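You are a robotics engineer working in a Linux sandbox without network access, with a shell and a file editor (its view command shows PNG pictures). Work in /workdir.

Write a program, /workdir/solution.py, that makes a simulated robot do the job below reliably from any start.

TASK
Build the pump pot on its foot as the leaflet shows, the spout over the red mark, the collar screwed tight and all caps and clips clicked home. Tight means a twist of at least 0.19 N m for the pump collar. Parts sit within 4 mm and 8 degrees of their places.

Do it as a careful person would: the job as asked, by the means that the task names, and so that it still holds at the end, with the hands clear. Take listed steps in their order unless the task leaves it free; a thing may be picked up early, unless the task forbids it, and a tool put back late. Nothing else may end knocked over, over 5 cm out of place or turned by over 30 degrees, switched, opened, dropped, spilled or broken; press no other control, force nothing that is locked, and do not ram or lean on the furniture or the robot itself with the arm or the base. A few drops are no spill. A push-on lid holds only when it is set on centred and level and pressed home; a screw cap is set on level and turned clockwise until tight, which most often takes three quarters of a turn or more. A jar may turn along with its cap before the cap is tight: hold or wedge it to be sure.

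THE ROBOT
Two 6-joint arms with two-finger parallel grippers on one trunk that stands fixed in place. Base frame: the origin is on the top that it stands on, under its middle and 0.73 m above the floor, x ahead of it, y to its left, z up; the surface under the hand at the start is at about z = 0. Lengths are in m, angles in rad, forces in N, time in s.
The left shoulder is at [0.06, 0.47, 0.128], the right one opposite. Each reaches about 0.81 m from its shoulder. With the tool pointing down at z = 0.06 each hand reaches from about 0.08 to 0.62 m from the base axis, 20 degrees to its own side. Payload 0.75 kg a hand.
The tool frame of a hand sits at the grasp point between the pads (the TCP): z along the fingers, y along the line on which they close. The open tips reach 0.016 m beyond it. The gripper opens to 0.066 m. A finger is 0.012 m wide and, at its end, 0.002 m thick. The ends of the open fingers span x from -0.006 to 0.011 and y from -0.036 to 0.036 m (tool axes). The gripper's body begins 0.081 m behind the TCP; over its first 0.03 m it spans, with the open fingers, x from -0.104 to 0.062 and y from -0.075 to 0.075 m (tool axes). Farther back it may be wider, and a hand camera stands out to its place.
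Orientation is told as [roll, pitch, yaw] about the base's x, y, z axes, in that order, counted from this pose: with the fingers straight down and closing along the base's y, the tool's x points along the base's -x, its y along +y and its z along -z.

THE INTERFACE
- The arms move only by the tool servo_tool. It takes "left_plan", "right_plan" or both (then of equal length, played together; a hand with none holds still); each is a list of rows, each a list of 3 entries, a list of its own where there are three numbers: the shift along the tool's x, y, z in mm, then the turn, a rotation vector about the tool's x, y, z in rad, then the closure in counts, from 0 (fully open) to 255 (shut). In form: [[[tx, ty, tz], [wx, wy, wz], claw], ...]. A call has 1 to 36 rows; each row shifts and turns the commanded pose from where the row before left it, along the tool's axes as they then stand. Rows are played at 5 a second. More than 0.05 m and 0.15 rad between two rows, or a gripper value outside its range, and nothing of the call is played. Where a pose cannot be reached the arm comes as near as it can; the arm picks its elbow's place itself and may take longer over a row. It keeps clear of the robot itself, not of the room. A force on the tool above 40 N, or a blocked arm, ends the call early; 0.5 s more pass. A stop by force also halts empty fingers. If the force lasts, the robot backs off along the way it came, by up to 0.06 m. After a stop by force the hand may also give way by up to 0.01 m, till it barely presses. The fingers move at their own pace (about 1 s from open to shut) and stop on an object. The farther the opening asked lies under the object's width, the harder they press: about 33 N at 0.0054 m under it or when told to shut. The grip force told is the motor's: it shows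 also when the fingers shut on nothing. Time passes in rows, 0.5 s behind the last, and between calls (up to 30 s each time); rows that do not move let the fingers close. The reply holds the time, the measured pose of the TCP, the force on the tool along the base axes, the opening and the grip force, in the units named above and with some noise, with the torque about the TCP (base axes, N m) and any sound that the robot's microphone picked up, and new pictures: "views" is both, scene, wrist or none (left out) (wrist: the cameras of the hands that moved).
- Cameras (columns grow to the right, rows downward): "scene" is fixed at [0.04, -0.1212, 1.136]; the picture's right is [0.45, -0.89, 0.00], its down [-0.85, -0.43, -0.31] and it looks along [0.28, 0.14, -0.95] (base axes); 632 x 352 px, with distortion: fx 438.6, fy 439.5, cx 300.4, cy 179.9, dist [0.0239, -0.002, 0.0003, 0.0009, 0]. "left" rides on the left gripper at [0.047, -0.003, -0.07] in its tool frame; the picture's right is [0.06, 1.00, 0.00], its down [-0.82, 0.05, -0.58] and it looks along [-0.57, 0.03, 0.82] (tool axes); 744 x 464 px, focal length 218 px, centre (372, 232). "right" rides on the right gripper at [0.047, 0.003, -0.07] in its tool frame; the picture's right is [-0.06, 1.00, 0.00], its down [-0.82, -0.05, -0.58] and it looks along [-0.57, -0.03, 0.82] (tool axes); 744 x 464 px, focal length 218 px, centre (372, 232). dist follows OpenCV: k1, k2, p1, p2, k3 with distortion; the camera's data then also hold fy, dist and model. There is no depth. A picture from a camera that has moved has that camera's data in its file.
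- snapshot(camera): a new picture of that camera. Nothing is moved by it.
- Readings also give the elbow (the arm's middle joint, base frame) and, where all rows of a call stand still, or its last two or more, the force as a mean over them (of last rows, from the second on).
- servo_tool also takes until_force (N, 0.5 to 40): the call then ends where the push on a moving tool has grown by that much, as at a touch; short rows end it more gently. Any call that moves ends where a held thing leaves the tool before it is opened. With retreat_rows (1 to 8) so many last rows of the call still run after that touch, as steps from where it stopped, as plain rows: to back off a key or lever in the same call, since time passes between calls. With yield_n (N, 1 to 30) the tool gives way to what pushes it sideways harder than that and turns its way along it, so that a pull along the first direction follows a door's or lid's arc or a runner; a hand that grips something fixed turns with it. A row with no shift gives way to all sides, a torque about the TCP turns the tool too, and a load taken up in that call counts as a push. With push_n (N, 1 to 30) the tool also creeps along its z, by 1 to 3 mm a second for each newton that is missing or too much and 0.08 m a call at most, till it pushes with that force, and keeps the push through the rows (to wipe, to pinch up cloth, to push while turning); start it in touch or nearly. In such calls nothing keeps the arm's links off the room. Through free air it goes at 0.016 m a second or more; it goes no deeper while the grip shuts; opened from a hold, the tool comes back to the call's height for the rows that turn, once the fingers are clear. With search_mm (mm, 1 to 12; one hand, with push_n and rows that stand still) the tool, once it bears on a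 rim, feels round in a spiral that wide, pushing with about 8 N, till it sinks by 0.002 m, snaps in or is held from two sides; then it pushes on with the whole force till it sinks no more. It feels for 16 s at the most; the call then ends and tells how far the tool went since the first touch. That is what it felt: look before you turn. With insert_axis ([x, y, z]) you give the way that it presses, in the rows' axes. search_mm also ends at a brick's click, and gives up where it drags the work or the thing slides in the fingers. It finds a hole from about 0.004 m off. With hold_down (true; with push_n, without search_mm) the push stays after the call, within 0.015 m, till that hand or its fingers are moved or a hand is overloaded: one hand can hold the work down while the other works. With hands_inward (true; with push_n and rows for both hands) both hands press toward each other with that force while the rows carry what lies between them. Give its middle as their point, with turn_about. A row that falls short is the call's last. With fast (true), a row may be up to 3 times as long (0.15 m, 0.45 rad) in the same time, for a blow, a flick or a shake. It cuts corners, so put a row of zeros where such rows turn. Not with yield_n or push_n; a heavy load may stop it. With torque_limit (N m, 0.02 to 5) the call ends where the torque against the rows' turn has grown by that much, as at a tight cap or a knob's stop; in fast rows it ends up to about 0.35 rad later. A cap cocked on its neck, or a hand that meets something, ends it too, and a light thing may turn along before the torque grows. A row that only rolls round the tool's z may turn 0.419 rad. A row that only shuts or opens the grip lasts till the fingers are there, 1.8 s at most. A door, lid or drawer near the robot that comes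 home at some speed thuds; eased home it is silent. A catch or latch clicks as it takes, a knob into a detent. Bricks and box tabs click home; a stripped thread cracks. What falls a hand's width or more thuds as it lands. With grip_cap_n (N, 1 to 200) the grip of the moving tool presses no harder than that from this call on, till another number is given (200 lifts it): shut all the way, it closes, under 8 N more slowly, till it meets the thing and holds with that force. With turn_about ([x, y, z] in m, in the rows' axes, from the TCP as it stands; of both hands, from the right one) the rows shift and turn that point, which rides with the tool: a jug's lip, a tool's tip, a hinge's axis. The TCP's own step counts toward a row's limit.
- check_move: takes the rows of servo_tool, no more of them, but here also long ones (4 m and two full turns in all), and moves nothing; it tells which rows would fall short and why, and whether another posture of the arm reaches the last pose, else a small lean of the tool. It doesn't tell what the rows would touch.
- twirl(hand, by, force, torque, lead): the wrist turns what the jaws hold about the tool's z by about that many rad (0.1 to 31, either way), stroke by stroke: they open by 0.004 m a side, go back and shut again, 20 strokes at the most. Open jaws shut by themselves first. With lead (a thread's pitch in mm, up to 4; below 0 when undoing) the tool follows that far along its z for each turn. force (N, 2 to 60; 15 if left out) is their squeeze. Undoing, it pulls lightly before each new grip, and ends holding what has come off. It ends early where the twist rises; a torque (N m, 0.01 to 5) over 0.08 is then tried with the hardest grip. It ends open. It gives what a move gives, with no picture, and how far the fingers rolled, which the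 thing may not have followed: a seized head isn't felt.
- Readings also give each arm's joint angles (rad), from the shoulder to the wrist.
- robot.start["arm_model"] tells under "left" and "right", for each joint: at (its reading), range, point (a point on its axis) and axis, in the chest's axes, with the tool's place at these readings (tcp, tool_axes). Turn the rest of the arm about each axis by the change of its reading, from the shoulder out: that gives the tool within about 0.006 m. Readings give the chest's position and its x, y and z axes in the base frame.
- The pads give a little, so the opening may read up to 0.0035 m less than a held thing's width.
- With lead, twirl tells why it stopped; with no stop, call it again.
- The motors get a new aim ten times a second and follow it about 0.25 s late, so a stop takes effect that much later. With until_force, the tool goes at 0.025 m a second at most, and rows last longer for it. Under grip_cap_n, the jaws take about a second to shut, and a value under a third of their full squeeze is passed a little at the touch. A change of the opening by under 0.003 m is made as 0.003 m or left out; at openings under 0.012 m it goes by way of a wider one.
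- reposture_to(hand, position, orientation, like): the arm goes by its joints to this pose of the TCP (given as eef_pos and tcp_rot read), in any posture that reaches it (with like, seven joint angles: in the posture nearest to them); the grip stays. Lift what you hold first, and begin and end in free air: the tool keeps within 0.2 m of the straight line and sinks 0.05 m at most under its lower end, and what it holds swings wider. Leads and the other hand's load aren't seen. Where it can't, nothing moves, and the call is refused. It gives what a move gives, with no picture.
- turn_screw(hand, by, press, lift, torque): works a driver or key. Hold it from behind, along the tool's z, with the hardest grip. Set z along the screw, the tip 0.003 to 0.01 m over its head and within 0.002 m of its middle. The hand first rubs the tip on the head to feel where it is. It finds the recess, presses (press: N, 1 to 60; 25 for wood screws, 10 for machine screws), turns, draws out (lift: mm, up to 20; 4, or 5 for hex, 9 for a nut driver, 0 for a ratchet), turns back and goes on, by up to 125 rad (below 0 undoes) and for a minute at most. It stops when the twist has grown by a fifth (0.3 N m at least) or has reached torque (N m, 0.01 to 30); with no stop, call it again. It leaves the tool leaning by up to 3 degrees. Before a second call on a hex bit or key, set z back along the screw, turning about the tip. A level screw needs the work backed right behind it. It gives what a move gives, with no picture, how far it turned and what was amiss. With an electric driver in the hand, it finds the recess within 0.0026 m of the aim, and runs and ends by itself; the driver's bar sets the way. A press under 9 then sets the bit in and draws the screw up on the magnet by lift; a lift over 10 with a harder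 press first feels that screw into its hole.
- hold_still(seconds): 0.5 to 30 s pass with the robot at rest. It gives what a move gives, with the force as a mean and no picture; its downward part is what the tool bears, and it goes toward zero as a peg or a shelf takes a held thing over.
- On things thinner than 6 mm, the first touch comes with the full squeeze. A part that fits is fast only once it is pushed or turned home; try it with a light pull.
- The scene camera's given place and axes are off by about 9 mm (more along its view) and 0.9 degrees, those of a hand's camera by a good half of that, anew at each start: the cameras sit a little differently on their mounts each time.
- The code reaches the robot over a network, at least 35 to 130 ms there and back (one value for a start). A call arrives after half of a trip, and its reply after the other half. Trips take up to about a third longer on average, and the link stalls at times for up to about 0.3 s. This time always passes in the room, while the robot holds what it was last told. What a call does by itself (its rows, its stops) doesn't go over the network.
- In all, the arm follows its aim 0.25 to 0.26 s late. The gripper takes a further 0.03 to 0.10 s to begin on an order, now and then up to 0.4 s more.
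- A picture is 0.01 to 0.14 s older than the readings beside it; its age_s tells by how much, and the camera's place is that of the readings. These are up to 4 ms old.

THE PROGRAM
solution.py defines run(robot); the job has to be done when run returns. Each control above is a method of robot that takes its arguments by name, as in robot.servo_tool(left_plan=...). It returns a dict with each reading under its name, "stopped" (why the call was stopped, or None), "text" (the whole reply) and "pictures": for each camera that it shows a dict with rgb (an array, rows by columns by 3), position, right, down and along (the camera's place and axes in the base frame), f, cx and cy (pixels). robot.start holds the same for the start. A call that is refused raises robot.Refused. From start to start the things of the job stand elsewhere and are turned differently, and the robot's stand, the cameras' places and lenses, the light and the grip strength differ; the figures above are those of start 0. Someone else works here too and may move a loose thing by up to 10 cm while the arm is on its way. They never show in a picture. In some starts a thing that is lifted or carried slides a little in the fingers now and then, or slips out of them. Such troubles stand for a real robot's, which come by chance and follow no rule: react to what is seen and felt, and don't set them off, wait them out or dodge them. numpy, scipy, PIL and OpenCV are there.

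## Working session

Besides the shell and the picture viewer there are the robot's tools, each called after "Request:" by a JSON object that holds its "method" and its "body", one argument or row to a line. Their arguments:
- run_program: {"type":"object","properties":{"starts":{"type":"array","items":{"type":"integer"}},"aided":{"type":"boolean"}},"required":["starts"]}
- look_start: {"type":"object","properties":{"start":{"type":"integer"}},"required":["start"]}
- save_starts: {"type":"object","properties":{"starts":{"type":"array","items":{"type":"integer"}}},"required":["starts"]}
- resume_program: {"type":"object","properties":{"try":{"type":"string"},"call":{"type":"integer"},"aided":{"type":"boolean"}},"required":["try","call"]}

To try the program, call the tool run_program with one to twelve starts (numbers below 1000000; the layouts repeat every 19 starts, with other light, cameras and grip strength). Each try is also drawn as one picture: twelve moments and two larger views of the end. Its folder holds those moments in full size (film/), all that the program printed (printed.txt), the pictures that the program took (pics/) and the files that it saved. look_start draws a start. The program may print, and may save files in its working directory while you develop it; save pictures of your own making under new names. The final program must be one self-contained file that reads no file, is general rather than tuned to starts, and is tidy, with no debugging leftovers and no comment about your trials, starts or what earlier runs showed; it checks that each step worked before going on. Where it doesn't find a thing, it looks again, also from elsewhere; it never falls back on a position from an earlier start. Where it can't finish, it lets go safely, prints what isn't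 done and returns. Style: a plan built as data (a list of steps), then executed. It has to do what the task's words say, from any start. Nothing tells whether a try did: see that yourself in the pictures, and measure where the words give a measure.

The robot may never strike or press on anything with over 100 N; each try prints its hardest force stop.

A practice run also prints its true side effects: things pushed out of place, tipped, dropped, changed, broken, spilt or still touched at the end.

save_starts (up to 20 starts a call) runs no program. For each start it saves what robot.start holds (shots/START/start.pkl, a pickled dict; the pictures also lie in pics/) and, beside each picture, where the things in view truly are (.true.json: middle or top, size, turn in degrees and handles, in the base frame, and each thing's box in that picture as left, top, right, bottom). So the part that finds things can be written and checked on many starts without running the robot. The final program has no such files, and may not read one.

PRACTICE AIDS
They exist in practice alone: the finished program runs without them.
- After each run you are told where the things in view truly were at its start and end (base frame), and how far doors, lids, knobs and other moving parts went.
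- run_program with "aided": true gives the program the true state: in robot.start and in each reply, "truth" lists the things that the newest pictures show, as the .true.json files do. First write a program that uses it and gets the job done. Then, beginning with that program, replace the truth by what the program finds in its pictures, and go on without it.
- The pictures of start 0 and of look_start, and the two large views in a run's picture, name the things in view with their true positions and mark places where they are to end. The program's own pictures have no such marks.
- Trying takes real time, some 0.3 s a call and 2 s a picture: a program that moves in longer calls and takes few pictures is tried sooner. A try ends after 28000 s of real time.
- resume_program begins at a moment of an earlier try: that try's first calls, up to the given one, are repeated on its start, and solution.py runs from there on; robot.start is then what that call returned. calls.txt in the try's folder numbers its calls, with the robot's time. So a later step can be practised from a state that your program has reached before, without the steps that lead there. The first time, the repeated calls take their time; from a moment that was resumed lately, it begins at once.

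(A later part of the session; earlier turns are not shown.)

```bash
cd /workdir; grep -n 'trim band does not sit\|does not go into' runs/039*/log.txt runs/04*/log.txt | cut -c1-140; for f in runs/039*/log.txt runs/04*/log.txt; do awk -v f=$f '/===== 8/{g=1} /===== 9/{g=0} g&&/fit sight trim/{a=$0} g&&/lower 4/&&!d{l=$0} g&&/fit check_home/&&!d{d=1; n=split($0,p,"true"); split(l,q,"lower 4"); print substr(f,6,13), q[2], " -> ", p[2]}' $f; done
```

```text
runs/039_start63/log.txt:1394:[1482 1788] !! fit handle: the handle does not go into its place
runs/039_start63/log.txt:1676:[1748 2044] !! fit handle: the handle does not go into its place
runs/039_start63/log.txt:1987:[1959 2261] !! fit handle: the handle does not go into its place
runs/039_start63/log.txt:2799:[2387 2787] !! fit handle: the handle does not go into its place
runs/039_start64/log.txt:521:[431 606] !! fit trim band: the trim band does not sit in its place
runs/039_start64/log.txt:1235:[1023 1428] !! fit spout: the spout does not go into its place
runs/039_start64/log.txt:1349:[1176 1592] !! fit spout: the spout does not go into its place
runs/039_start64/log.txt:1677:[1580 2053] !! fit spout: the spout does not go into its place
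runs/039_start66/log.txt:1307:[1196 1515] !! fit spring: the spring does not go into its place
runs/039_start66/log.txt:1463:[1409 1713] !! fit spring: the spring does not go into its place
runs/039_start66/log.txt:1612:[1610 1907] !! fit spring: the spring does not go into its place
runs/039_start66/log.txt:1760:[1807 2091] !! fit spring: the spring does not go into its place
runs/039_start74/log.txt:1086:[1358 1534] !! fit collar: the collar does not go into its place
runs/039_start74/log.txt:1221:[1562 1737] !! fit collar: the collar does not go into its place
runs/039_start74/log.txt:1356:[1747 1914] !! fit collar: the collar does not go into its place
runs/039_start74/log.txt:1495:[1944 2103] !! fit collar: the collar does not go into its place
runs/039_start74/log.txt:1634:[2141 2294] !! fit collar: the collar does not go into its place
runs/040_start77/log.txt:1173:[1456 1748] !! fit handle: the handle does not go into its place
runs/041_start100/log.txt:415:[469 635] !! fit trim band: the trim band does not sit in its place
runs/041_start103/log.txt:373:[484 606] !! fit trim band: the trim band does not sit in its place
runs/041_start109/log.txt:908:[1116 1342] !! fit push plate: the push plate does not go into its place
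039_start57/l  [ 0.9 -0.4  0.4] F [-0.6 -2.4  2.8]  ->   [270.  23.  52.] 0 163.0
039_start59/l  [ 0.6  0.4 -4.1] F [ 0.8 -1.8  2.4]  ->   [254.  97.  52.] 0 -86.0
039_start61/l  [ 0.7  0.4 -2.4] F [ 0.4 -1.5  3.2]  ->   [308.  57.  52.] 0 -55.0
039_start62/l  [-0.   0.4  0.4] F [ 1.7 -1.5  3.1]  ->   [315.  23.  52.] 0 2.0
039_start63/l  [-0.6  0.4 -1. ] F [-0.3  1.6 -1. ]  ->   [324.  59.  52.] 0 -119.0
039_start64/l  [-0.4  0.3 -0.4] F [ 0.9 -1.5  3. ]  ->   [337. 196. 146.] 11 -118.0
039_start66/l  [ 0.3  0.  -2.6] F [ 5.1 -5.   1.5]  ->   [302. 111.  52.] 0 -112.0
039_start67/l  [ 0.2 -0.2 -1.6] F [ 0.2 -1.7  2.4]  ->   [322.   5.  52.] 0 94.0
039_start69/l  [ 0.7  0.7 -2. ] F [ 0.4 -0.6  2.4]  ->   [333.  68.  52.] 0 50.0
039_start70/l  [-0.  -0.5  0.3] F [  1.4 -10.1   2.1]  ->   [254. -63.  52.] 0 -53.0
039_start71/l  [ 0.2  0.3 -1.2] F [ 0.  -0.5  2.2]  ->   [330.  70.  52.] 0 162.0
039_start74/l  [0.1 1.1 0.4] F [ 4.9 -9.6  3.4]  ->   [308. -57.  52.] 0 39.0
040_start77/l  [-0.5  0.3  0.2] F [-0.2  1.2  1. ]  ->   [318.  67.  52.] 0 -149.0
040_start79/l  [-1.  -0.1 -0.9] F [ 0.7 -3.3  3. ]  ->   [352.  62.  52.] 0 -97.0
040_start81/l  [-0.3  1.1 -1.1] F [-0.4  0.2 -0.1]  ->   [316.  25.  52.] 0 -3.0
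040_start82/l  [-0.7 -0.3 -2.2] F [ 1.2 -2.5  2.3]  ->   [323.  59.  52.] 0 -120.0
040_start83/l  [ 1.  -0.6 -1.8] F [-1.  -0.1  3.1]  ->   [338. 195.  52.] 0 -118.0
040_start84/l  [0.5 0.1 0.6] F [ 5.9 -9.4  1.8]  ->   [349. -23.  52.] 0 74.0
040_start85/l  [ 0.1 -0.6 -2.6] F [ 0.6 -0.7  1.8]  ->   [302. 112.  52.] 0 -107.0
040_start87/l  [-0.   0.6 -0.5] F [-1.3  0.6  1.2]  ->   [351. -24.  52.] 0 43.0
040_start89/l  [ 0.1  0.2 -0.4] F [ 0.2 -3.  -0.4]  ->   [254. -60.  52.] 0 -53.0
040_start91/l  [-0.3 -0.4 -0.7] F [-1.5  3.   0.4]  ->   [272. -45.  52.] 0 -172.0
040_start92/l  [ 0.8  1.7 -1.5] F [ 0.6 -7.5  2. ]  ->   [298.  15.  52.] 0 68.0
040_start93/l  [ 0.9  0.2 -0.8] F [ 4.4 -8.3  2.5]  ->   [310. -56.  52.] 0 43.0
041_start100/  [ 0.1 -0.6 -3.5] F [ 0.7 -0.9  5.3]  ->   [315.  26. 147.] 14 5.0
041_start103/  [-0.8  0.3  0.3] F [ 5.3 -7.5  2.8]  ->   [349. -21. 147.] 13 72.0
041_start105/  [0.2 0.8 0.3] F [ 3.8 -6.7  1.8]  ->   [324.   6.  52.] 0 95.0
041_start107/  [ 0.4  0.8 -0.2] F [ 0.9 -1.1  1.9]  ->   [331.  69.  52.] 0 63.0
041_start109/  [0.4 0.5 0.2] F [ 0.8 -0.6  2.6]  ->   [331.  70.  52.] 0 161.0
041_start110/  [ 0.6  0.6 -0.5] F [-0.2  0.3  2.2]  ->   [273. -45.  52.] 0 -174.0
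041_start111/  [ 1.3  0.6 -0.5] F [-0.5 -2.8  3.6]  ->   [296.  13.  52.] 0 71.0
041_start113/  [-0.8  0.6 -1. ] F [-2.1  5.9 -2.4]  ->   [301. -33.  52.] 0 -108.0
041_start95/l  [-1.  -0.9 -1.3] F [-1.7  7.2 -1.7]  ->   [270.  22. 140.] 8 155.0
041_start96/l  [ 0.2 -0.  -0.1] F [0.1 0.7 2.1]  ->   [319.  68.  52.] 0 -163.0
041_start97/l  [ 1.  -0.1 -0.8] F [ 1.6 -1.8  2.7]  ->   [255.  96.  52.] 0 -120.0
041_start99/l  [-0.2 -0.5 -0.5] F [ 1.2 -1.7  2.8]  ->   [308.  57.  52.] 0 -56.0
```

```bash
cd /workdir && ls && wc -l src/*.py && cat mk && grep -n "# DEV" src/*.py | head -40
```

```text
arm0.py
arm1.py
ba1.py
ba2.py
base.py
cal1.py
dev.py
e.py
e1.py
e2.py
e3.py
e42.py
e43.py
e44.py
e45.py
e60.py
e61.py
e62.py
ed.py
ex0.py
ex1.py
ex2.py
ex3.py
ex3b.py
ex4.py
ex5.py
holds.pkl
holds_0.pkl
holds_1.pkl
kin.py
kin2.py
kinA.txt
kinB.txt
leafposes.py
lg
log.txt
m1.py
m_body.py
m_gain.py
m_seal.py
m_survey.py
mk
mon.txt
ms.py
o0.txt
o1.txt
o2.txt
o3.txt
o4.txt
pf.py
pics
plan1.py
plan_leaf.py
plot.py
rect.py
rp.py
runs
sh.py
shapes1.py
shapes2.py
shots
sol.py
solution.py
src
src_bak1
src_bak10
src_bak2
src_bak3
src_bak4
src_bak5
src_bak6
src_bak7
src_bak8
src_bak8b
src_bak9
start0
sv.py
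t.py
t10.py
t11.py
t12.py
t13.py
t14.py
t15.py
t16.py
t17.py
t18.py
t19.py
t2.py
t20.py
t21.py
t22.py
t23.py
t24.py
t25.py
t26.py
t27.py
t28.py
t29.py
t3.py
t30.py
t31.py
t33.py
t34.py
t35.py
t36.py
t4.py
t40.py
t41.py
t42.py
t43.py
t44.py
t45.py
t46.py
t47.py
t48.py
t49.py
t5.py
t50.py
t51.py
t6.py
t60.py
t61.py
t62.py
t63.py
t64.py
t65.py
t66.py
t7.py
t8.py
t9.py
v
vis1.py
vw.py
why.py
   114 src/dbg.py
   215 src/s1_geom.py
   142 src/s2_parts.py
   199 src/s3_see.py
   231 src/s4_arm.py
   324 src/s5_plan.py
   608 src/s6_survey.py
   618 src/s7_job.py
  2451 total
#!/bin/bash
# ./mk main.py : development build
cd /workdir; cat src/s[0-9]*.py src/dbg.py $1 > solution.py; python -c "import ast;ast.parse(open('solution.py').read())"
src/s6_survey.py:346:        log('grooves', np.array(offsets) * 1e3)  # DEV
src/s7_job.py:510:        log('screwed', turned, np.round(twists, 2).tolist())  # DEV
src/s7_job.py:522:            log('align error', np.degrees(error))  # DEV
```

```bash
cd /workdir && cat kin.py
```

```text
from sv import *
import sol,types
ST=dict(t=0,gap=9,turned=0)
def play(s,aims,*a_,**k):
    sc=JOB[0].scene;qs=np.array([a-s.sag-s.way*FRICTION if a is not s.aim else s.q for a in aims])
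    ST['t']+=.65+.2*len(aims)
    if len(aims)>8 and ST.get('go'): ST['gap']=min(ST['gap'],sc.clearance(s,qs,sc.load(s)).min())
    if not ST.get('hold'): s.q=qs[-1]
    s.aim=aims[-1];s.width=max(FULL_OPEN*(1-s.claw/255),ST.get('w',{}).get(s,0));return {}
Arm.play=play;Arm.give=lambda *a:0*a[0].q
_jaws=Arm.jaws
def jaws(s,w,*a):
    if ST.get('screw') and w==0: ST['turned']+=1;s.torque=np.array([0,0,0.]);w=.058
    ST['w']={};_jaws(s,w if w>0 else ST.get('tw',.012));ST['t']+=1
Arm.jaws=jaws
_nudge=Arm.nudge
def nudge(s,T,*a):
    _nudge(s,T,*a)
    if ST.get('screw'): s.torque=-s.tool()[:3,2]*(ST['turned']>10)*.7
Arm.nudge=nudge
_go=Scene.go
def go(s,arm,q):
    ST['go']=1
    try: _go(s,arm,q)
    finally: ST['go']=0
Scene.go=go
Eyes.look=lambda s,arm:types.SimpleNamespace(arm=arm,T=arm.tool()@arm.lens(),tool=arm.tool(),q=arm.q)
Eyes.review=lambda *a:None
def locate(s,name,views,spread,start=None,colour=None):
    T=s.scene.at[name] if start is None else start
    if ST.get('align') and name=='shoulder': ST['align']=0;T=T@turn(Z,.1)
    return Fit(T,1,500,1)
Eyes.locate=locate;Eyes.measure_hold=lambda s,v:1.
Eyes.locate_pot=lambda s,name,view,known:Fit(s.scene.at[name],1,500,1)
sol.match=lambda shape,colour,T,*a,**k:Fit(T,1,500,1)
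sol.right_way_round=lambda part,T,*a:T
_la=Eyes.look_at
def la(s,shape,T,*a,**k):
    try: v=_la(s,shape,T,*a,**k)
    except NoWay: ST['mv'].append('NO VIEW');raise
    d=v.T[:3,3]-apply(T,shape.middle);ST['mv'].append('%s d%.0f s%.0f'%(v.arm.side[0],norm(d)*1e3,np.degrees(np.arccos(unit(d)[2]))));return v
Eyes.look_at=la
def lower(s,arm,T,*a):
    arm.nudge(T);arm.clicks+=a[1]>=9;ST['t']+=8;return 0
Job.lower=lower
_take=Job.take
def take(s,name,hold):
    ST['tw']=hold.width;_take(s,name,hold);ST['tw']=.012;hold.arm.width=hold.width;ST['w']={hold.arm:hold.width};ST['mv'].append('%s%s %.1f p%.0f'%('' if name==ST['name'] else name+' ',hold.arm.side[0],hold.cost,np.degrees(np.pi-tilt_of(hold.grasp))))
Job.take=take
_bf=Job.bring_fingers
def bf(s,arm,on,end,*a):
    ST['mv'].append('%s lean %.2f q %s'%(arm.side[0],np.pi-tilt_of(end),arm.joints(end).round(1).tolist()));return _bf(s,arm,on,end,*a)
Job.bring_fingers=bf
from t9 import AX
def tell_ends(s,name):
    T=s.scene.at[name];V=[]
    for k in range(2): V.append(s.look_at(PARTS[name].shape,T,V,[name],(0,1.5),T[:3,2]))
    if not s.__dict__.get('told') and n in AX and np.cos(np.arctan2(T[1,2],T[0,2])-np.radians(AX[n]))<0: s.scene.at[name]=T@end_for_end(130)[0]
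    s.told=1
Eyes.tell_ends=tell_ends
def tell_sides(s,name):
    V=[]
    for _ in range(2): V.append(s.look_at(PARTS[name].shape,s.scene.at[name],V,[name],(.5,1.3)))
Eyes.tell_sides=tell_sides
sol.log=lambda *a:None
JOB=[0]
for n in map(int,sys.argv[1:]):
    job,V,tr=loadscene(n);JOB[0]=job;[setattr(a,"clock",0) for a in job.scene.arms];ST.update(t=0,turned=0);del V
    for k,step in list(enumerate(PLAN))[1:]:
        ST.update(gap=9,mv=[],name=step.part,screw=step.action=='screw',align=step.action=='align');t0=time.time()
        ok=job.carry_out(step)
        print(n,k,'%-12s'%step.part,'OK ' if ok else 'FAIL','f%d'%job.failures,ST['mv'],'gap %.0f'%(ST['gap']*1e3),'t%.0f'%ST['t'],'cpu %.1f'%(time.time()-t0),flush=True)
        if not ok:
            job.scene.held={};job.scene.at[step.part]=job.place_of(step);job.scene.pot.append(step.part)
            for a in job.scene.arms: a.q=a.home.copy()
```

```bash
cd /workdir && cat src/s7_job.py
```

```text
# ---------------------------------------------------------------- the job

@dataclass(eq=False)
class Step:
    action: str
    part: str = ""
    on: str = ""            # the part of the pot that it is centred by
    height: float = 0.0     # of its underside in the finished pot
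    entry: float = 0.0      # how far above that it first meets the pot
    lift: float = 0.0       # how far above that it has to be carried, if farther
    let_go: float = 0.0     # how far above that the fingers have to let it go
    short: float = 1.0      # the most that it may stop short of that and still be in
    rim: float = 0.0        # the height that the fingertips stay above, so as not to wedge in a rim
    press: float = 0.0      # the most force that it is pressed with to click home
    offset: float = 0.0     # of its place, from the axis toward the red mark
    aside: float = 0.0      # how far from the side it is brought in
    play: tuple = (0.001, 0.001)        # how far it may be off along its x and y and still go in


PLAN = [
    Step("survey"),
    Step("fit", "ball ring", "foot", 0.008, entry=0.008),
    Step("fit", "bottom pan", "foot", 0.016, entry=0.016),
    Step("fit", "pivot cap", "bottom pan", 0.020, entry=0.012, press=25),
    Step("fit", "liner seat", "bottom pan", 0.020, entry=0.016),
    Step("fit", "glass liner", "bottom pan", 0.038, entry=0.008),
    Step("fit", "steel jacket", "bottom pan", 0.020, entry=0.024, lift=0.152),
    Step("press", "steel jacket", "bottom pan", 0.020, press=18),
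    Step("fit", "trim band", "steel jacket", 0.044, entry=0.107, let_go=0.102, rim=0.154),
    Step("fit", "neck seal", "glass liner", 0.151, entry=0.0225, let_go=0.018, rim=0.1731),
    Step("fit", "shoulder", "steel jacket", 0.141, entry=0.0125, lift=0.036, press=32),
    Step("fit", "riser tube", "shoulder", 0.052, entry=0.119, lift=0.171, let_go=0.054, rim=0.226),
    Step("measure", "shoulder"),
    Step("fit", "spout", "shoulder", 0.1635, entry=0.0095, press=25, offset=0.0563, play=(0.001, 0.003)),
    Step("fit", "bellows", "shoulder", 0.186, entry=0.0375, let_go=0.0205, rim=0.2265),
    Step("fit", "spring", "shoulder", 0.1895, entry=0.025, lift=0.034, let_go=0.012, short=0.004,
         play=(0.0014, 0.0014)),
    Step("fit", "push plate", "shoulder", 0.216, entry=0.007),
    Step("fit", "collar", "shoulder", 0.218, entry=0.015, lift=0.027, short=0.004),
    Step("screw", "collar", "shoulder", 0.212),
    Step("fit", "press cap", "collar", 0.236, entry=0.008, press=27),
    Step("measure", "shoulder"),
    Step("fit", "handle", "shoulder", 0.1635, entry=0.0135, press=30, aside=0.05, play=(0.0006, 0.0016)),
    Step("align", "handle"),
]

ATTEMPTS = 9            # at one step
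PATIENCE = 3300         # the time after which a step that has failed is not begun anew
PECKS = 7               # how often a part feels for its place in one round
HOVER = 0.015           # how far over the pot a part is held for a look
THREAD = 0.003 / (2 * np.pi)
DRAG = 2.5              # the force that a hand reads as it goes down through free air


def swing_between(grasp, other):
    """How far a part's axis has turned in the fingers from one grasp to the other."""
    return norm(grasp[2, :3] - other[2, :3])


class Guesses:
    """Where a place that is felt for may lie, as offsets from where it is seen, and how likely each is."""

    def __init__(self, play, heading, spread):
        """The spread says how far it may be off along the heading and across it."""
        self.offsets, self.play = (np.array(list(np.ndindex(25, 25))) - 12) * 0.0005, np.array(play)
        self.odds = (1 + norm(self.offsets @ turn(Z, heading)[:2, :2] / spread) ** 2) ** -3

    def chances(self, offsets):
        return np.exp(-0.5 * norm((offsets[..., None, :] - self.offsets) / self.play) ** 2)

    def best(self):
        return self.offsets[(self.chances(self.offsets) @ self.odds).argmax()]

    def missed(self, offset):
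        self.odds *= 1 - 0.5 * self.chances(offset)


class Job:
    def __init__(self, robot):
        self.scene = Scene([Arm(robot, side) for side in ("left", "right")])
        self.eyes = Eyes(self.scene)
        self.failures = 0       # in the step at hand

    def clicks_owed(self, step):
        """How many clicks are still to be heard for the steps up to this one."""
        return sum(one.press > 0 for one in PLAN[:PLAN.index(step) + 1]) - sum(arm.clicks for arm in self.scene.arms)

    # ---- taking and letting go

    def confirm(self, name, hold, spread, least):
        """Measures a part from the hand that is coming for it; gives the tool's pose at the grasp, and the view."""
        scene, before, view = self.scene, self.scene.at[name], self.eyes.look(hold.arm)
        found = self.eyes.locate(name, [view], spread)
        if found.quality < least / (1 + self.failures) or norm((found.T - before)[:3, 3]) > 0.008:
            scene.doubts.add(name)
            raise Trouble(f"the {name} is not where it was")
        scene.doubts.discard(name)
        round_part = PARTS[name].spins > 2 and not PARTS[name].keyed
        scene.at[name] = found.T @ turn(Z, -yaw_of(inv(before) @ found.T) * round_part)
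        return scene.at[name] @ hold.alike @ hold.grasp, view

    def approach(self, name, hold, spread):
        """Brings the open fingers round a part, by two close looks at it; gives the tool's pose there."""
        arm, scene = hold.arm, self.scene
        arm.jaws(opening_for(hold.width, hold.room))
        scene.go(arm, arm.reach(scene.at[name] @ hold.alike @ hold.grasp @ shift(z=-BACK_OFF)))
        T, view = self.confirm(name, hold, spread, SURE)
        self.eyes.review(view, name)
        if any(norm((scene.at[other] - T)[:2, 3]) < 0.25 for other in scene.doubts) and not self.failures:
            raise Trouble(f"something near the {name} has been moved")
        arm.glide(T @ shift(z=-0.022))
        arm.settle(T @ shift(z=-0.022), within=0.0015)
        T, _ = self.confirm(name, hold, spread / 2, 0.7 * SURE)
        arm.glide(T @ shift(z=-0.004), 0.25)
        arm.nudge(T @ shift(z=-0.002))
        arm.settle(T, within=0.0008, upright=0.7)
        if norm((arm.tool() - T)[:3, 3]) > 0.005:
            scene.doubts.add(name)
            arm.barred.append(arm.q)
            raise Trouble(f"the fingers do not get round the {name}")
        return T

    def holds_well(self, view):
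        """Measures the held part; tells whether it shows in the hand and has not slid far in the fingers."""
        pinch = apply(self.scene.held[view.arm][1], PAD)
        seen = self.eyes.measure_hold(view) > 0.38 - 0.06 * self.failures
        return seen and norm(apply(self.scene.held[view.arm][1], PAD) - pinch) < 0.009 + 0.002 * self.failures

    def take(self, name, hold):
        arm, scene = hold.arm, self.scene
        scene.park(scene.other(arm))
        T = self.approach(name, hold, ON_TABLE)
        scene.held[arm] = name, inv(scene.at.pop(name) @ hold.alike) @ arm.tool()
        arm.jaws(0, PARTS[name].squeeze)
        if abs(arm.width - hold.width) > 0.004:
            self.let_go(arm)
            scene.doubts.add(name)
            raise Trouble(f"the fingers do not close on the {name} as they should")
        arm.glide(shift(z=PARTS[name].rise) @ T, 0.2)
        arm.glide(scene.way_out(arm), 0.25)
        if not self.holds_well(self.eyes.look(arm)):
            arm.glide(shift(z=max(PARTS[name].rise, 0.024)) @ T, 0.25)
            self.lower(arm, T, PAD, 4, 0.0, 0.004)
            self.let_go(arm)
            scene.doubts.add(name)
            raise Trouble(f"the {name} does not sit right in the hand")

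    def let_go(self, arm):
        """Eases off, opens the fingers and draws them back as far as the arm reaches."""
        arm.relax()
        gripped, opening = arm.width, opening_for(arm.width, 0.008)
        arm.jaws(opening)
        for _ in range(3):
            if arm.width < opening - 0.003 and arm in self.scene.held:      # the fingers are hemmed in: out with them
                arm.jaws(gripped - 0.003)
                arm.glide(shift(z=0.004) @ arm.tool(), 0.2)
                arm.jaws(opening)
        if arm.width < opening - 0.003:
            arm.jaws((gripped + arm.width) / 2)
        if arm in self.scene.held:
            name, grasp = self.scene.held.pop(arm)
            self.scene.at[name] = arm.tool() @ inv(grasp)
        for back in (BACK_OFF, 0.04, 0.025, 0.012):
            with suppress(NoWay):
                return arm.glide(arm.tool() @ shift(z=-back), 0.3)

    def lower(self, arm, T, point, force, until=-0.01, free=1.0):
        """Brings the tool straight down toward T, till a click, a push of that force, or the height until.

        Heights are those of a point in the tool's frame, over where it lies at T; above the height free it is in
        free air. It gives the height that is left.
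        """
        def height():
            return (apply(arm.tool(), point) - apply(T, point))[2]

        push, clicks, wanted = 0.0, arm.clicks, height()
        for _ in range(100):
            before = height()
            if before < until + 0.0007 or push > force + 12 or arm.clicks != clicks:
                break
            stride = 0.0015 if abs(before - free) < 0.004 else 0.003
            wanted = max(min(wanted, before) - stride, before - 0.003, until)
            arm.nudge(shift(z=wanted) @ T, 0.35 * (wanted > free),
                      arm.give(apply(arm.tool(), point), [0, 0, 0, 0, 0, -push]))
            felt = arm.force[2] - DRAG
            if felt > force + (0 if before - height() < 0.0008 else 4):
                break
            push += (height() - wanted) * (1000 if min(felt, force - 7) > 3 else 400 * (wanted <= free))
        return height()

    def lower_part(self, arm, goal, *limits):
        grasp = self.scene.held[arm][1]
        return self.lower(arm, goal @ grasp, inv(grasp)[:3, 3], *limits)

    def carry_to_table(self, arm, spots):
        """Brings the held part over one of the given spots if it can, else over a free one; gives that spot."""
        scene = self.scene
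        name, grasp = scene.held[arm]
        hanging = turn(Y, np.pi) @ inv(grasp)       # the last resort: as it hangs under the hand
        hanging[2, 3] += max(-apply(hanging, PARTS[name].shape.points)[:, 2].min(), 0.02)
        free = [spot for rest in (*PARTS[name].rests, hanging) for spot in scene.free_spots(name, rest, 25)]
        for spot in [*spots, *free]:
            with suppress(NoWay):
                spot = scene.turned_to_suit(arm, spot, UP * RISE)
                scene.go(arm, arm.reach(shift(z=RISE) @ spot @ grasp))
                return spot
        raise Trouble(f"there is no place to put the {name} down")

    def put_down(self, arm, spots=()):
        """Sets the held part on the table; if it has swung in the fingers on the way, the spot is chosen anew."""
        scene = self.scene
        for _ in range(3):
            (name, grasp), spot = scene.held[arm], self.carry_to_table(arm, spots)
            self.eyes.measure_hold(self.eyes.look(arm))
            if swing_between(grasp, scene.held[arm][1]) < 0.08:
                break
        arm.glide(shift(z=0.008) @ spot @ scene.held[arm][1], 0.25)
        self.lower_part(arm, spot, 3, -0.006, 0.004)
        self.let_go(arm)
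        scene.at[name] = shift(*(scene.at[name] - spot)[:2, 3]) @ spot
        found = self.eyes.locate(name, [self.eyes.look(arm)], ON_TABLE)
        if found.quality > SURE:
            scene.at[name] = found.T
        else:
            scene.doubts.add(name)

    # ---- building

    def place_of(self, step):
        at = self.scene.at
        yaw = yaw_of(at["shoulder" if step.on == "shoulder" else "foot"])
        return shift(*at[step.on][:2, 3], step.height) @ turn(Z, yaw) @ shift(y=-step.offset)

    def take_back(self, arm, step):
        """Lifts the held part straight off the pot, and puts it back on the table."""
        height = (arm.tool() @ inv(self.scene.held[arm][1]))[2, 3] - step.height
        with suppress(NoWay):
            arm.glide(shift(z=max(max(step.lift, step.entry) + HOVER - height, 0.025)) @ arm.tool(), 0.25)
        self.put_down(arm)

    def sight(self, arm, step, known):
        """Measures the held part and the pot in one picture."""
        view, grasp = self.eyes.look(arm), self.scene.held[arm][1]
        steady = self.holds_well(view) and swing_between(grasp, self.scene.held[arm][1]) < 0.2
        if not steady and not PARTS[step.part].tippy:
            self.take_back(arm, step)
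            raise Trouble(f"the {step.part} has shifted in the hand")
        if self.failures and step.on == "glass liner" and self.eyes.leans(step.on, view):
            self.take_back(arm, step)
            raise Trouble(f"the {step.on} has come to lean")
        found = self.eyes.locate_pot(step.on, view, known)
        if found.quality > 0.5 * SURE and found.count > 30:
            self.scene.place_pot(step.on, found.T)
        elif found.count > 100 * (1 + self.failures):
            raise Trouble("the pot is not where it was")

    def peck(self, arm, step, goal):
        """Feels for the held part's place at the goal, and presses it home there; tells whether it is in."""
        grasp, entry, owed = self.scene.held[arm][1], step.entry - step.let_go, self.clicks_owed(step)
        arm.settle(shift(z=entry + 0.005) @ goal @ grasp, inv(grasp)[:3, 3], 0.6 * min(step.play), 4)
        lowest = 0.0 if step.let_go else -0.01
        if step.rim:
            lowest = step.rim - apply(goal @ grasp, FINGER_ENDS)[:, 2].min()
        left = self.lower_part(arm, goal, 4, lowest, entry)
        if left > (0.55 * entry if step.press else max(min(entry - 0.004, step.short), lowest + 0.001)):
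            return False
        if step.rim and left < lowest - 0.0013:
            arm.nudge(shift(z=lowest + 0.0003) @ goal @ grasp, 0)
        if step.press:
            for _ in range(3):      # a press on the pot's axis also brings home what lies under the part
                if self.clicks_owed(step) >= (owed if step.offset else min(owed, 1)):
                    self.lower_part(arm, goal, step.press)
            return self.clicks_owed(step) < owed
        if left > 0.004 and not step.let_go:
            self.lower_part(arm, goal, 11, 0.001)
        return True

    def insert(self, arm, step, way):
        """Carries the held part over the pot and feels it into its place; if that fails, with the other hand watching."""
        scene, entry, top = self.scene, step.entry - step.let_go, way[2]
        known, spun = scene.at[step.on], shift(z=step.let_go)

        def goal(offset=()):
            return self.place_of(step) @ spun @ shift(*offset)

        def tool(height, x=0.0, y=0.0, offset=()):
            return shift(x, y, height) @ goal(offset) @ scene.held[arm][1]

        scene.park(scene.other(arm))
        spun = inv(self.place_of(step)) @ scene.turned_to_suit(arm, goal(), way)
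        if norm((arm.tool() - tool(0))[:2, 3]) > 0.02:
< truncated lines 294-317 >
....peck(arm, step, goal(offset)):
                    return
                stop = (inv(goal()) @ arm.tool() @ inv(scene.held[arm][1]))[:3, 3]
                guesses.missed(offset)
                guesses.missed(stop[:2])
                doubtful = count % 3 == 0 or abs(stop[2] - entry) > 0.004
                if count and stop[2] > entry + 0.004:
                    break
        arm.glide(tool(entry + HOVER), 0.3)
        scene.park(scene.other(arm))
        arm.glide(tool(top), 0.3)
        raise Trouble(f"the {step.part} does not go into its place")

    def set_on(self, arm, step, way):
        """Sets the held part in its place, lets it go and checks it; tells whether the hand had room for that."""
        scene = self.scene
        try:
            self.insert(arm, step, way)
        except NoRoom:
            return False
        except Trouble:
            scene.doubts.add("foot")
            raise
        if step.press:
            del scene.held[arm]
            scene.add_to_pot(step.part, self.place_of(step))
        scene.park(scene.other(arm))
        self.let_go(arm)
        if not step.press:
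            self.check_home(step, self.eyes.look(arm))
        return True

    def bring_fingers(self, arm, on, end, tip, over):
        """Brings the shut fingers to that far over a pose by the pot; gives the pose as the hand's camera finds it."""
        scene = self.scene
        arm.jaws(0.001)
        scene.go(arm, arm.reach(shift(z=over) @ end @ shift(z=-0.03)))
        found = self.eyes.locate(on, [self.eyes.look(arm)], ON_POT)
        if found.quality > SURE:
            end = shift(*(found.T - scene.at[on])[:2, 3]) @ end
        arm.glide(shift(z=over) @ end, 0.25)
        arm.settle(shift(z=over) @ end, tip)
        return end

    def withdraw_fingers(self, arm):
        arm.glide(shift(z=0.005) @ arm.tool() @ shift(z=-BACK_OFF), 0.3)
        arm.jaws(0.04)

    def ease_down(self, step):
        """Presses on the high side of a part that has caught on its way down; gives the arm that did it."""
        scene, profile = self.scene, PARTS[step.part].shape.profile
        T, bore, choices = scene.at[step.part], profile[:, 0].min(), []
        side, lean, heading, roll, out = RANDOM.uniform((-1, -0.6, -1, -np.pi, 0), (1, 1.1, 1, np.pi, 0.012), (2000, 5)).T
        sides = turn(Z, np.arctan2(-T[1, 2], -T[0, 2]) + side * (0.6 if bore else np.pi))
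        tools = sides @ turn(Z, heading) @ turn(Y, np.pi + lean) @ turn(Z, roll)
        inward = (tools[:, :3, 0] * sides[:, :3, 0]).sum(1) < 0
        corners = np.where(inward[:, None], (0.0083, 0, 0.016), (-0.0021, 0, 0.016))
        spots = scene.at[step.on][:3, 3] + sides[:, :3, 0] * np.maximum(bore + 0.0012, out)[:, None]
        spots[:, 2] = max(T[2, 3] - 0.012, step.height + 0.001) + profile[:, 1].max()
        tools[:, :3, 3] = spots - (tools[:, :3, :3] @ corners[..., None])[..., 0]
        start = T[2, 3] + profile[:, 0].max() * tilt_of(T) + profile[:, 1].max() + 0.01 - spots[0, 2]
        for arm in scene.arms:
            costs = scene.rate(arm, tools, 0.002, UP * start, scene.things([step.part]), 0.001)
            costs += 0.7 * side ** 2 + lean ** 2 + 2 * (lean < 0)
            choices += [(costs[k], arm, tools[k], corners[k]) for k, in best_of(costs, 1)]
        if not choices:
            raise Trouble(f"no finger gets at the {step.part}")
        _, arm, end, corner = min(choices, key=lambda choice: choice[0])
        scene.park(scene.other(arm))
        self.lower(arm, self.bring_fingers(arm, step.on, end, corner, start), corner, 7, 0.0, start - 0.008)
        self.withdraw_fingers(arm)
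        return arm

    def check_home(self, step, view):
        """Sees to it that a part sits in its place, with pictures from other sides where one leaves a doubt."""
        scene, name, views = self.scene, step.part, [view]
        self.eyes.review(view, name)
        for count in range(18):
            goal = self.place_of(step)
            found = self.eyes.measure_seat(name, goal, step.entry, views)
            seen = found.quality > (SURE if len(views) == 1 else 0.7 * SURE) and len(views) > (found.match < 0.6)
            if seen and abs(found.T - goal)[:3, 3].max() < 0.0035 and tilt_of(found.T) < 0.12:
                return scene.add_to_pot(name, shift(*found.T[:2, 3], step.height) @ turn(Z, yaw_of(found.T)))
            if len(views) < 3:
                scene.at[name] = found.T if seen else goal
                views.append(self.eyes.look_at(PARTS[name].shape, scene.at[name], views, [name]))
            elif seen and step.let_go and (found.T[2, 3] + PARTS[name].shape.profile[:, 0].min() * np.sin(tilt_of(found.T))
                                           < step.height + step.entry - 0.0015):        # it is on, but wedged
                views = [self.eyes.look(self.ease_down(step))]
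            elif not seen and count < 3:        # the pot may have been moved
                scene.doubts.add("foot")
                self.eyes.find_again("foot")
                views = [self.eyes.look_at(PARTS[name].shape, self.place_of(step), [], [name])]
            else:
                break
        if not seen:
            scene.doubts.add(name)
        raise Trouble(f"the {name} does not sit in its place")

    # ---- the steps

    def survey(self, _):
        self.eyes.survey(self.eyes.look_round(self.scene.arms))

    def measure(self, _):
        self.eyes.measure_pot()

    def fit(self, step):
        scene, name, stages = self.scene, step.part, []
        for before in PLAN[:PLAN.index(step)]:
            if before.action == "fit" and before.part not in scene.pot:
                self.fit(before)
        if PARTS[name].grooved and name in scene.at:
            self.eyes.tell_ends(name)
        for _ in range(7):
            if name in scene.pot:
                return
            goal, stop = shift(z=step.let_go) @ self.place_of(step), None
            ways = {arm: goal[:3, 1] * step.aside * np.sign(apply(inv(goal), arm.shoulder)[1])
                    + UP * (max(step.lift, step.entry) - step.let_go + HOVER) for arm in scene.arms}
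            if not scene.held:
                wanted = scene.lying_on(name) or name
                if PARTS[wanted].keyed and not PARTS[wanted].key:
                    self.eyes.tell_sides(wanted)
                if wanted == name:
                    hold, stop = scene.next_move(name, stages, goal, ways)
                else:
                    hold, stop = scene.next_move(wanted, [])
                self.take(wanted, hold)
            (arm, (wanted, _)), = scene.held.items()
            if wanted == name and stop is None and self.set_on(arm, step, ways[arm]):
                return
            self.put_down(arm, [] if stop is None else [stop])
        raise Trouble(f"no hand can bring the {name} to its place")

    def press(self, step):
        """Lays the shut fingers of both hands across the jacket's rim, on opposite sides, and presses till it clicks."""
        scene, tip, owed = self.scene, np.array([0.003, 0, 0.016]), self.clicks_owed(step)
        if owed < 1 or self.failures > 1:       # failing that, the shoulder presses it home
            return
        lean, heading = RANDOM.uniform((0.95, -0.7), (1.2, 0.7), (30, 2)).T
        leaning = turn(Z, heading) @ turn(Y, np.pi + lean) @ turn(Z, np.arange(30) * np.pi) @ shift(*-tip)
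        sides = scene.at[step.part] @ turn(Z, np.arange(24) * np.pi / 12)[:, None]
        tools = sides @ shift(0.043, 0, PARTS[step.part].shape.high[2] + 0.005) @ leaning
        costs = [scene.rate(arm, tools, 0.002, UP * 0.02, scene.things([step.part])) + heading ** 2 - 2 * lean
                 for arm in scene.arms]
        pairs = best_of(costs[0].min(1) + np.roll(costs[1].min(1), 12), 1)
        if not pairs:
            raise Trouble(f"the hands have no room to press the {step.part} home")
        for arm in scene.arms:
            scene.park(arm)
        ends = {arm: self.bring_fingers(arm, step.part, tools[side, cost[side].argmin()], tip, 0.012)
                for arm, cost, side in zip(scene.arms, costs, (pairs[0][0], pairs[0][0] - 12))}
        for force, arm in zip(step.press * np.array([0.25, 0.5, 0.75, 0.9, 1, 1]), scene.arms * 3):
            if self.clicks_owed(step) == owed:
                self.lower(arm, ends[arm], tip, force, -0.008, 0.004)
        for arm in scene.arms:
            arm.relax()
        for arm in scene.arms:
            self.withdraw_fingers(arm)
        if self.clicks_owed(step) >= owed:
            raise Trouble(f"the {step.part} does not click home")

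    def screw(self, step):
        """One hand holds the tower of the pot; the other turns the collar stroke by stroke till it is tight."""
        scene = self.scene
        holding, turning = scene.screwing_holds()
        helper, arm = holding.arm, turning.arm
        scene.park(arm)
        self.approach("shoulder", holding, ON_POT)
        helper.jaws(0)
        self.approach("collar", turning, ON_POT)
        collar, turned, twists, tight = scene.at["collar"], 0.0, [], False

        def tool_at(angle):
            sunk = np.clip(THREAD * turned, 0, max(collar[2, 3] - step.height, 0))
            return shift(z=-sunk) @ collar @ turn(Z, -angle) @ turning.grasp

        while not tight and turned < 10 * np.pi:
            arm.jaws(0)
            angle, rise = 0.0, np.zeros(1)
            while angle < STROKE * np.pi / 12 and not tight:
                stride = 0.14 if rise[-1] < 0.14 else 0.035
                angle, turned = angle + stride, turned + stride
                arm.nudge(tool_at(angle), 0, arm.give(collar[:3, 3], [0, 0, 0, 0, 0, -3 - 2 * self.failures]))
                twists.append(-arm.torque @ arm.tool()[:3, 2])
                rise = np.array(twists) - min(np.percentile(twists, 30), 0.15)
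                tight = len(rise) > 1 and rise[-2:].min() > 0.42 or len(rise) > 16 and rise[-16:].min() > 0.24
            arm.relax()
            arm.jaws(FULL_OPEN)
            if not tight:
                arm.travel([arm.reach(tool_at(back)) for back in np.linspace(angle, 0, 7)[1:]])
                arm.settle(tool_at(0), within=0.0012, tries=3)
        log('screwed', turned, np.round(twists, 2).tolist())  # DEV
        self.let_go(arm)
        self.let_go(helper)
        if not tight:
            raise Trouble("the collar does not get tight")
        self.check_home(step, self.eyes.look(arm))

    def align(self, step):
        """Turns the pot on its foot, by the handle, till the spout is over the red mark."""
        scene = self.scene
        for _ in range(4):
            error = self.eyes.measure_turn()
            log('align error', np.degrees(error))  # DEV
            if abs(error) < 0.03:
                return
            scene.at[step.part] = scene.at["shoulder"] @ shift(z=(scene.at[step.part] - scene.at["shoulder"])[2, 3])
            costs = {arm: scene.rate_grasps(arm, step.part, scene.at[step.part], UP * 0, ROOMY) + PARTS[step.part].weak
                     for arm in scene.arms}
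            hold = min((scene.best_hold(step.part, arm, costs[arm]) for arm in scene.arms), key=attrgetter("cost"))
            scene.park(scene.other(hold.arm))
            self.approach(step.part, hold, ON_POT)
            hold.arm.jaws(0)
            axis = shift(*scene.at["shoulder"][:2, 3])
            swing = axis @ turn(Z, np.clip(error, -0.5, 0.5)) @ inv(axis)
            T = swing @ hold.arm.tool()
            hold.arm.glide(T, 0.2)
            hold.arm.settle(T, tries=3)
            self.let_go(hold.arm)
            for name in ("shoulder", "spout", step.part):
                scene.at[name] = swing @ scene.at[name]
        raise Trouble("the spout does not stay over the red mark")

    # ---- when something goes wrong

    def recover(self):
        """Takes the hands out of whatever they were in the midst of, and the empty ones out of the way."""
        scene = self.scene
        for arm in scene.arms:
            if arm in scene.held and arm.width < EMPTY:
                name, grasp = scene.held.pop(arm)
                scene.at[name] = shift(*(arm.tool() @ inv(grasp))[:2, 3])
                scene.doubts.add(name)
            with suppress(Trouble):
                if scene.clearance(arm, arm.q[None], scene.load(arm)) > 0.01:
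                    continue
                if arm in scene.held:
                    arm.glide(shift(z=0.03) @ arm.tool(), 0.25)
                else:
                    self.let_go(arm)
        for arm in scene.arms:
            with suppress(Trouble):
                if arm not in scene.held:
                    scene.park(arm)

    def settle_doubts(self, step):
        """Looks for the things that may have been moved: on the table, and the step's own part also on the pot."""
        scene = self.scene
        for name in sorted(scene.doubts, key=lambda name: (name != "foot", name)):
            if not self.eyes.find_again(name) and name in scene.pot + [step.part]:
                if name in scene.pot or norm((scene.at[name] - scene.at["foot"])[:2, 3]) > 0.1:
                    raise Trouble(f"the {name} is nowhere to be seen")
                view = self.eyes.look_at(PARTS[name].shape, self.place_of(step), [], [name])
                scene.doubts.discard(name)
                self.check_home(step, view)
            scene.doubts.discard(name)

    def carry_out(self, step):
        """Does a step, with new attempts after a trouble; tells whether it is done."""
        self.scene.slack = 0.0
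        for arm in self.scene.arms:
            arm.barred.clear()
        for attempt in range(ATTEMPTS):
            self.failures = min(attempt, 5)
            try:
                self.settle_doubts(step)
                getattr(self, step.action)(step)
                return True
            except (Trouble, ValueError, LookupError) as trouble:       # also where too little shows to reckon with
                print(f"{step.action} {step.part}: {trouble}")
                self.recover()
            if max(arm.clock for arm in self.scene.arms) > PATIENCE:
                break
        return False

    def finish(self):
        """Puts down what a hand still holds, and takes the hands away."""
        scene = self.scene
        for arm in scene.arms:
            for way in (self.put_down, self.put_down, self.let_go):
                try:
                    if arm in scene.held:
                        way(arm)
                except Trouble:
                    self.recover()
        self.recover()


def run(robot):
    job = Job(robot)
    left = list(PLAN)
    while left and job.carry_out(left[0]):
        left.pop(0)
    job.finish()
    if left:
        print("Not done: " + ", ".join(f"{step.action} {step.part}".strip() for step in left))
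    elif job.clicks_owed(PLAN[-1]) > 0:
        print("Not done: the pot is put together, but one of its clips may not be home.")
    else:
        print("The pump pot is built.")
```

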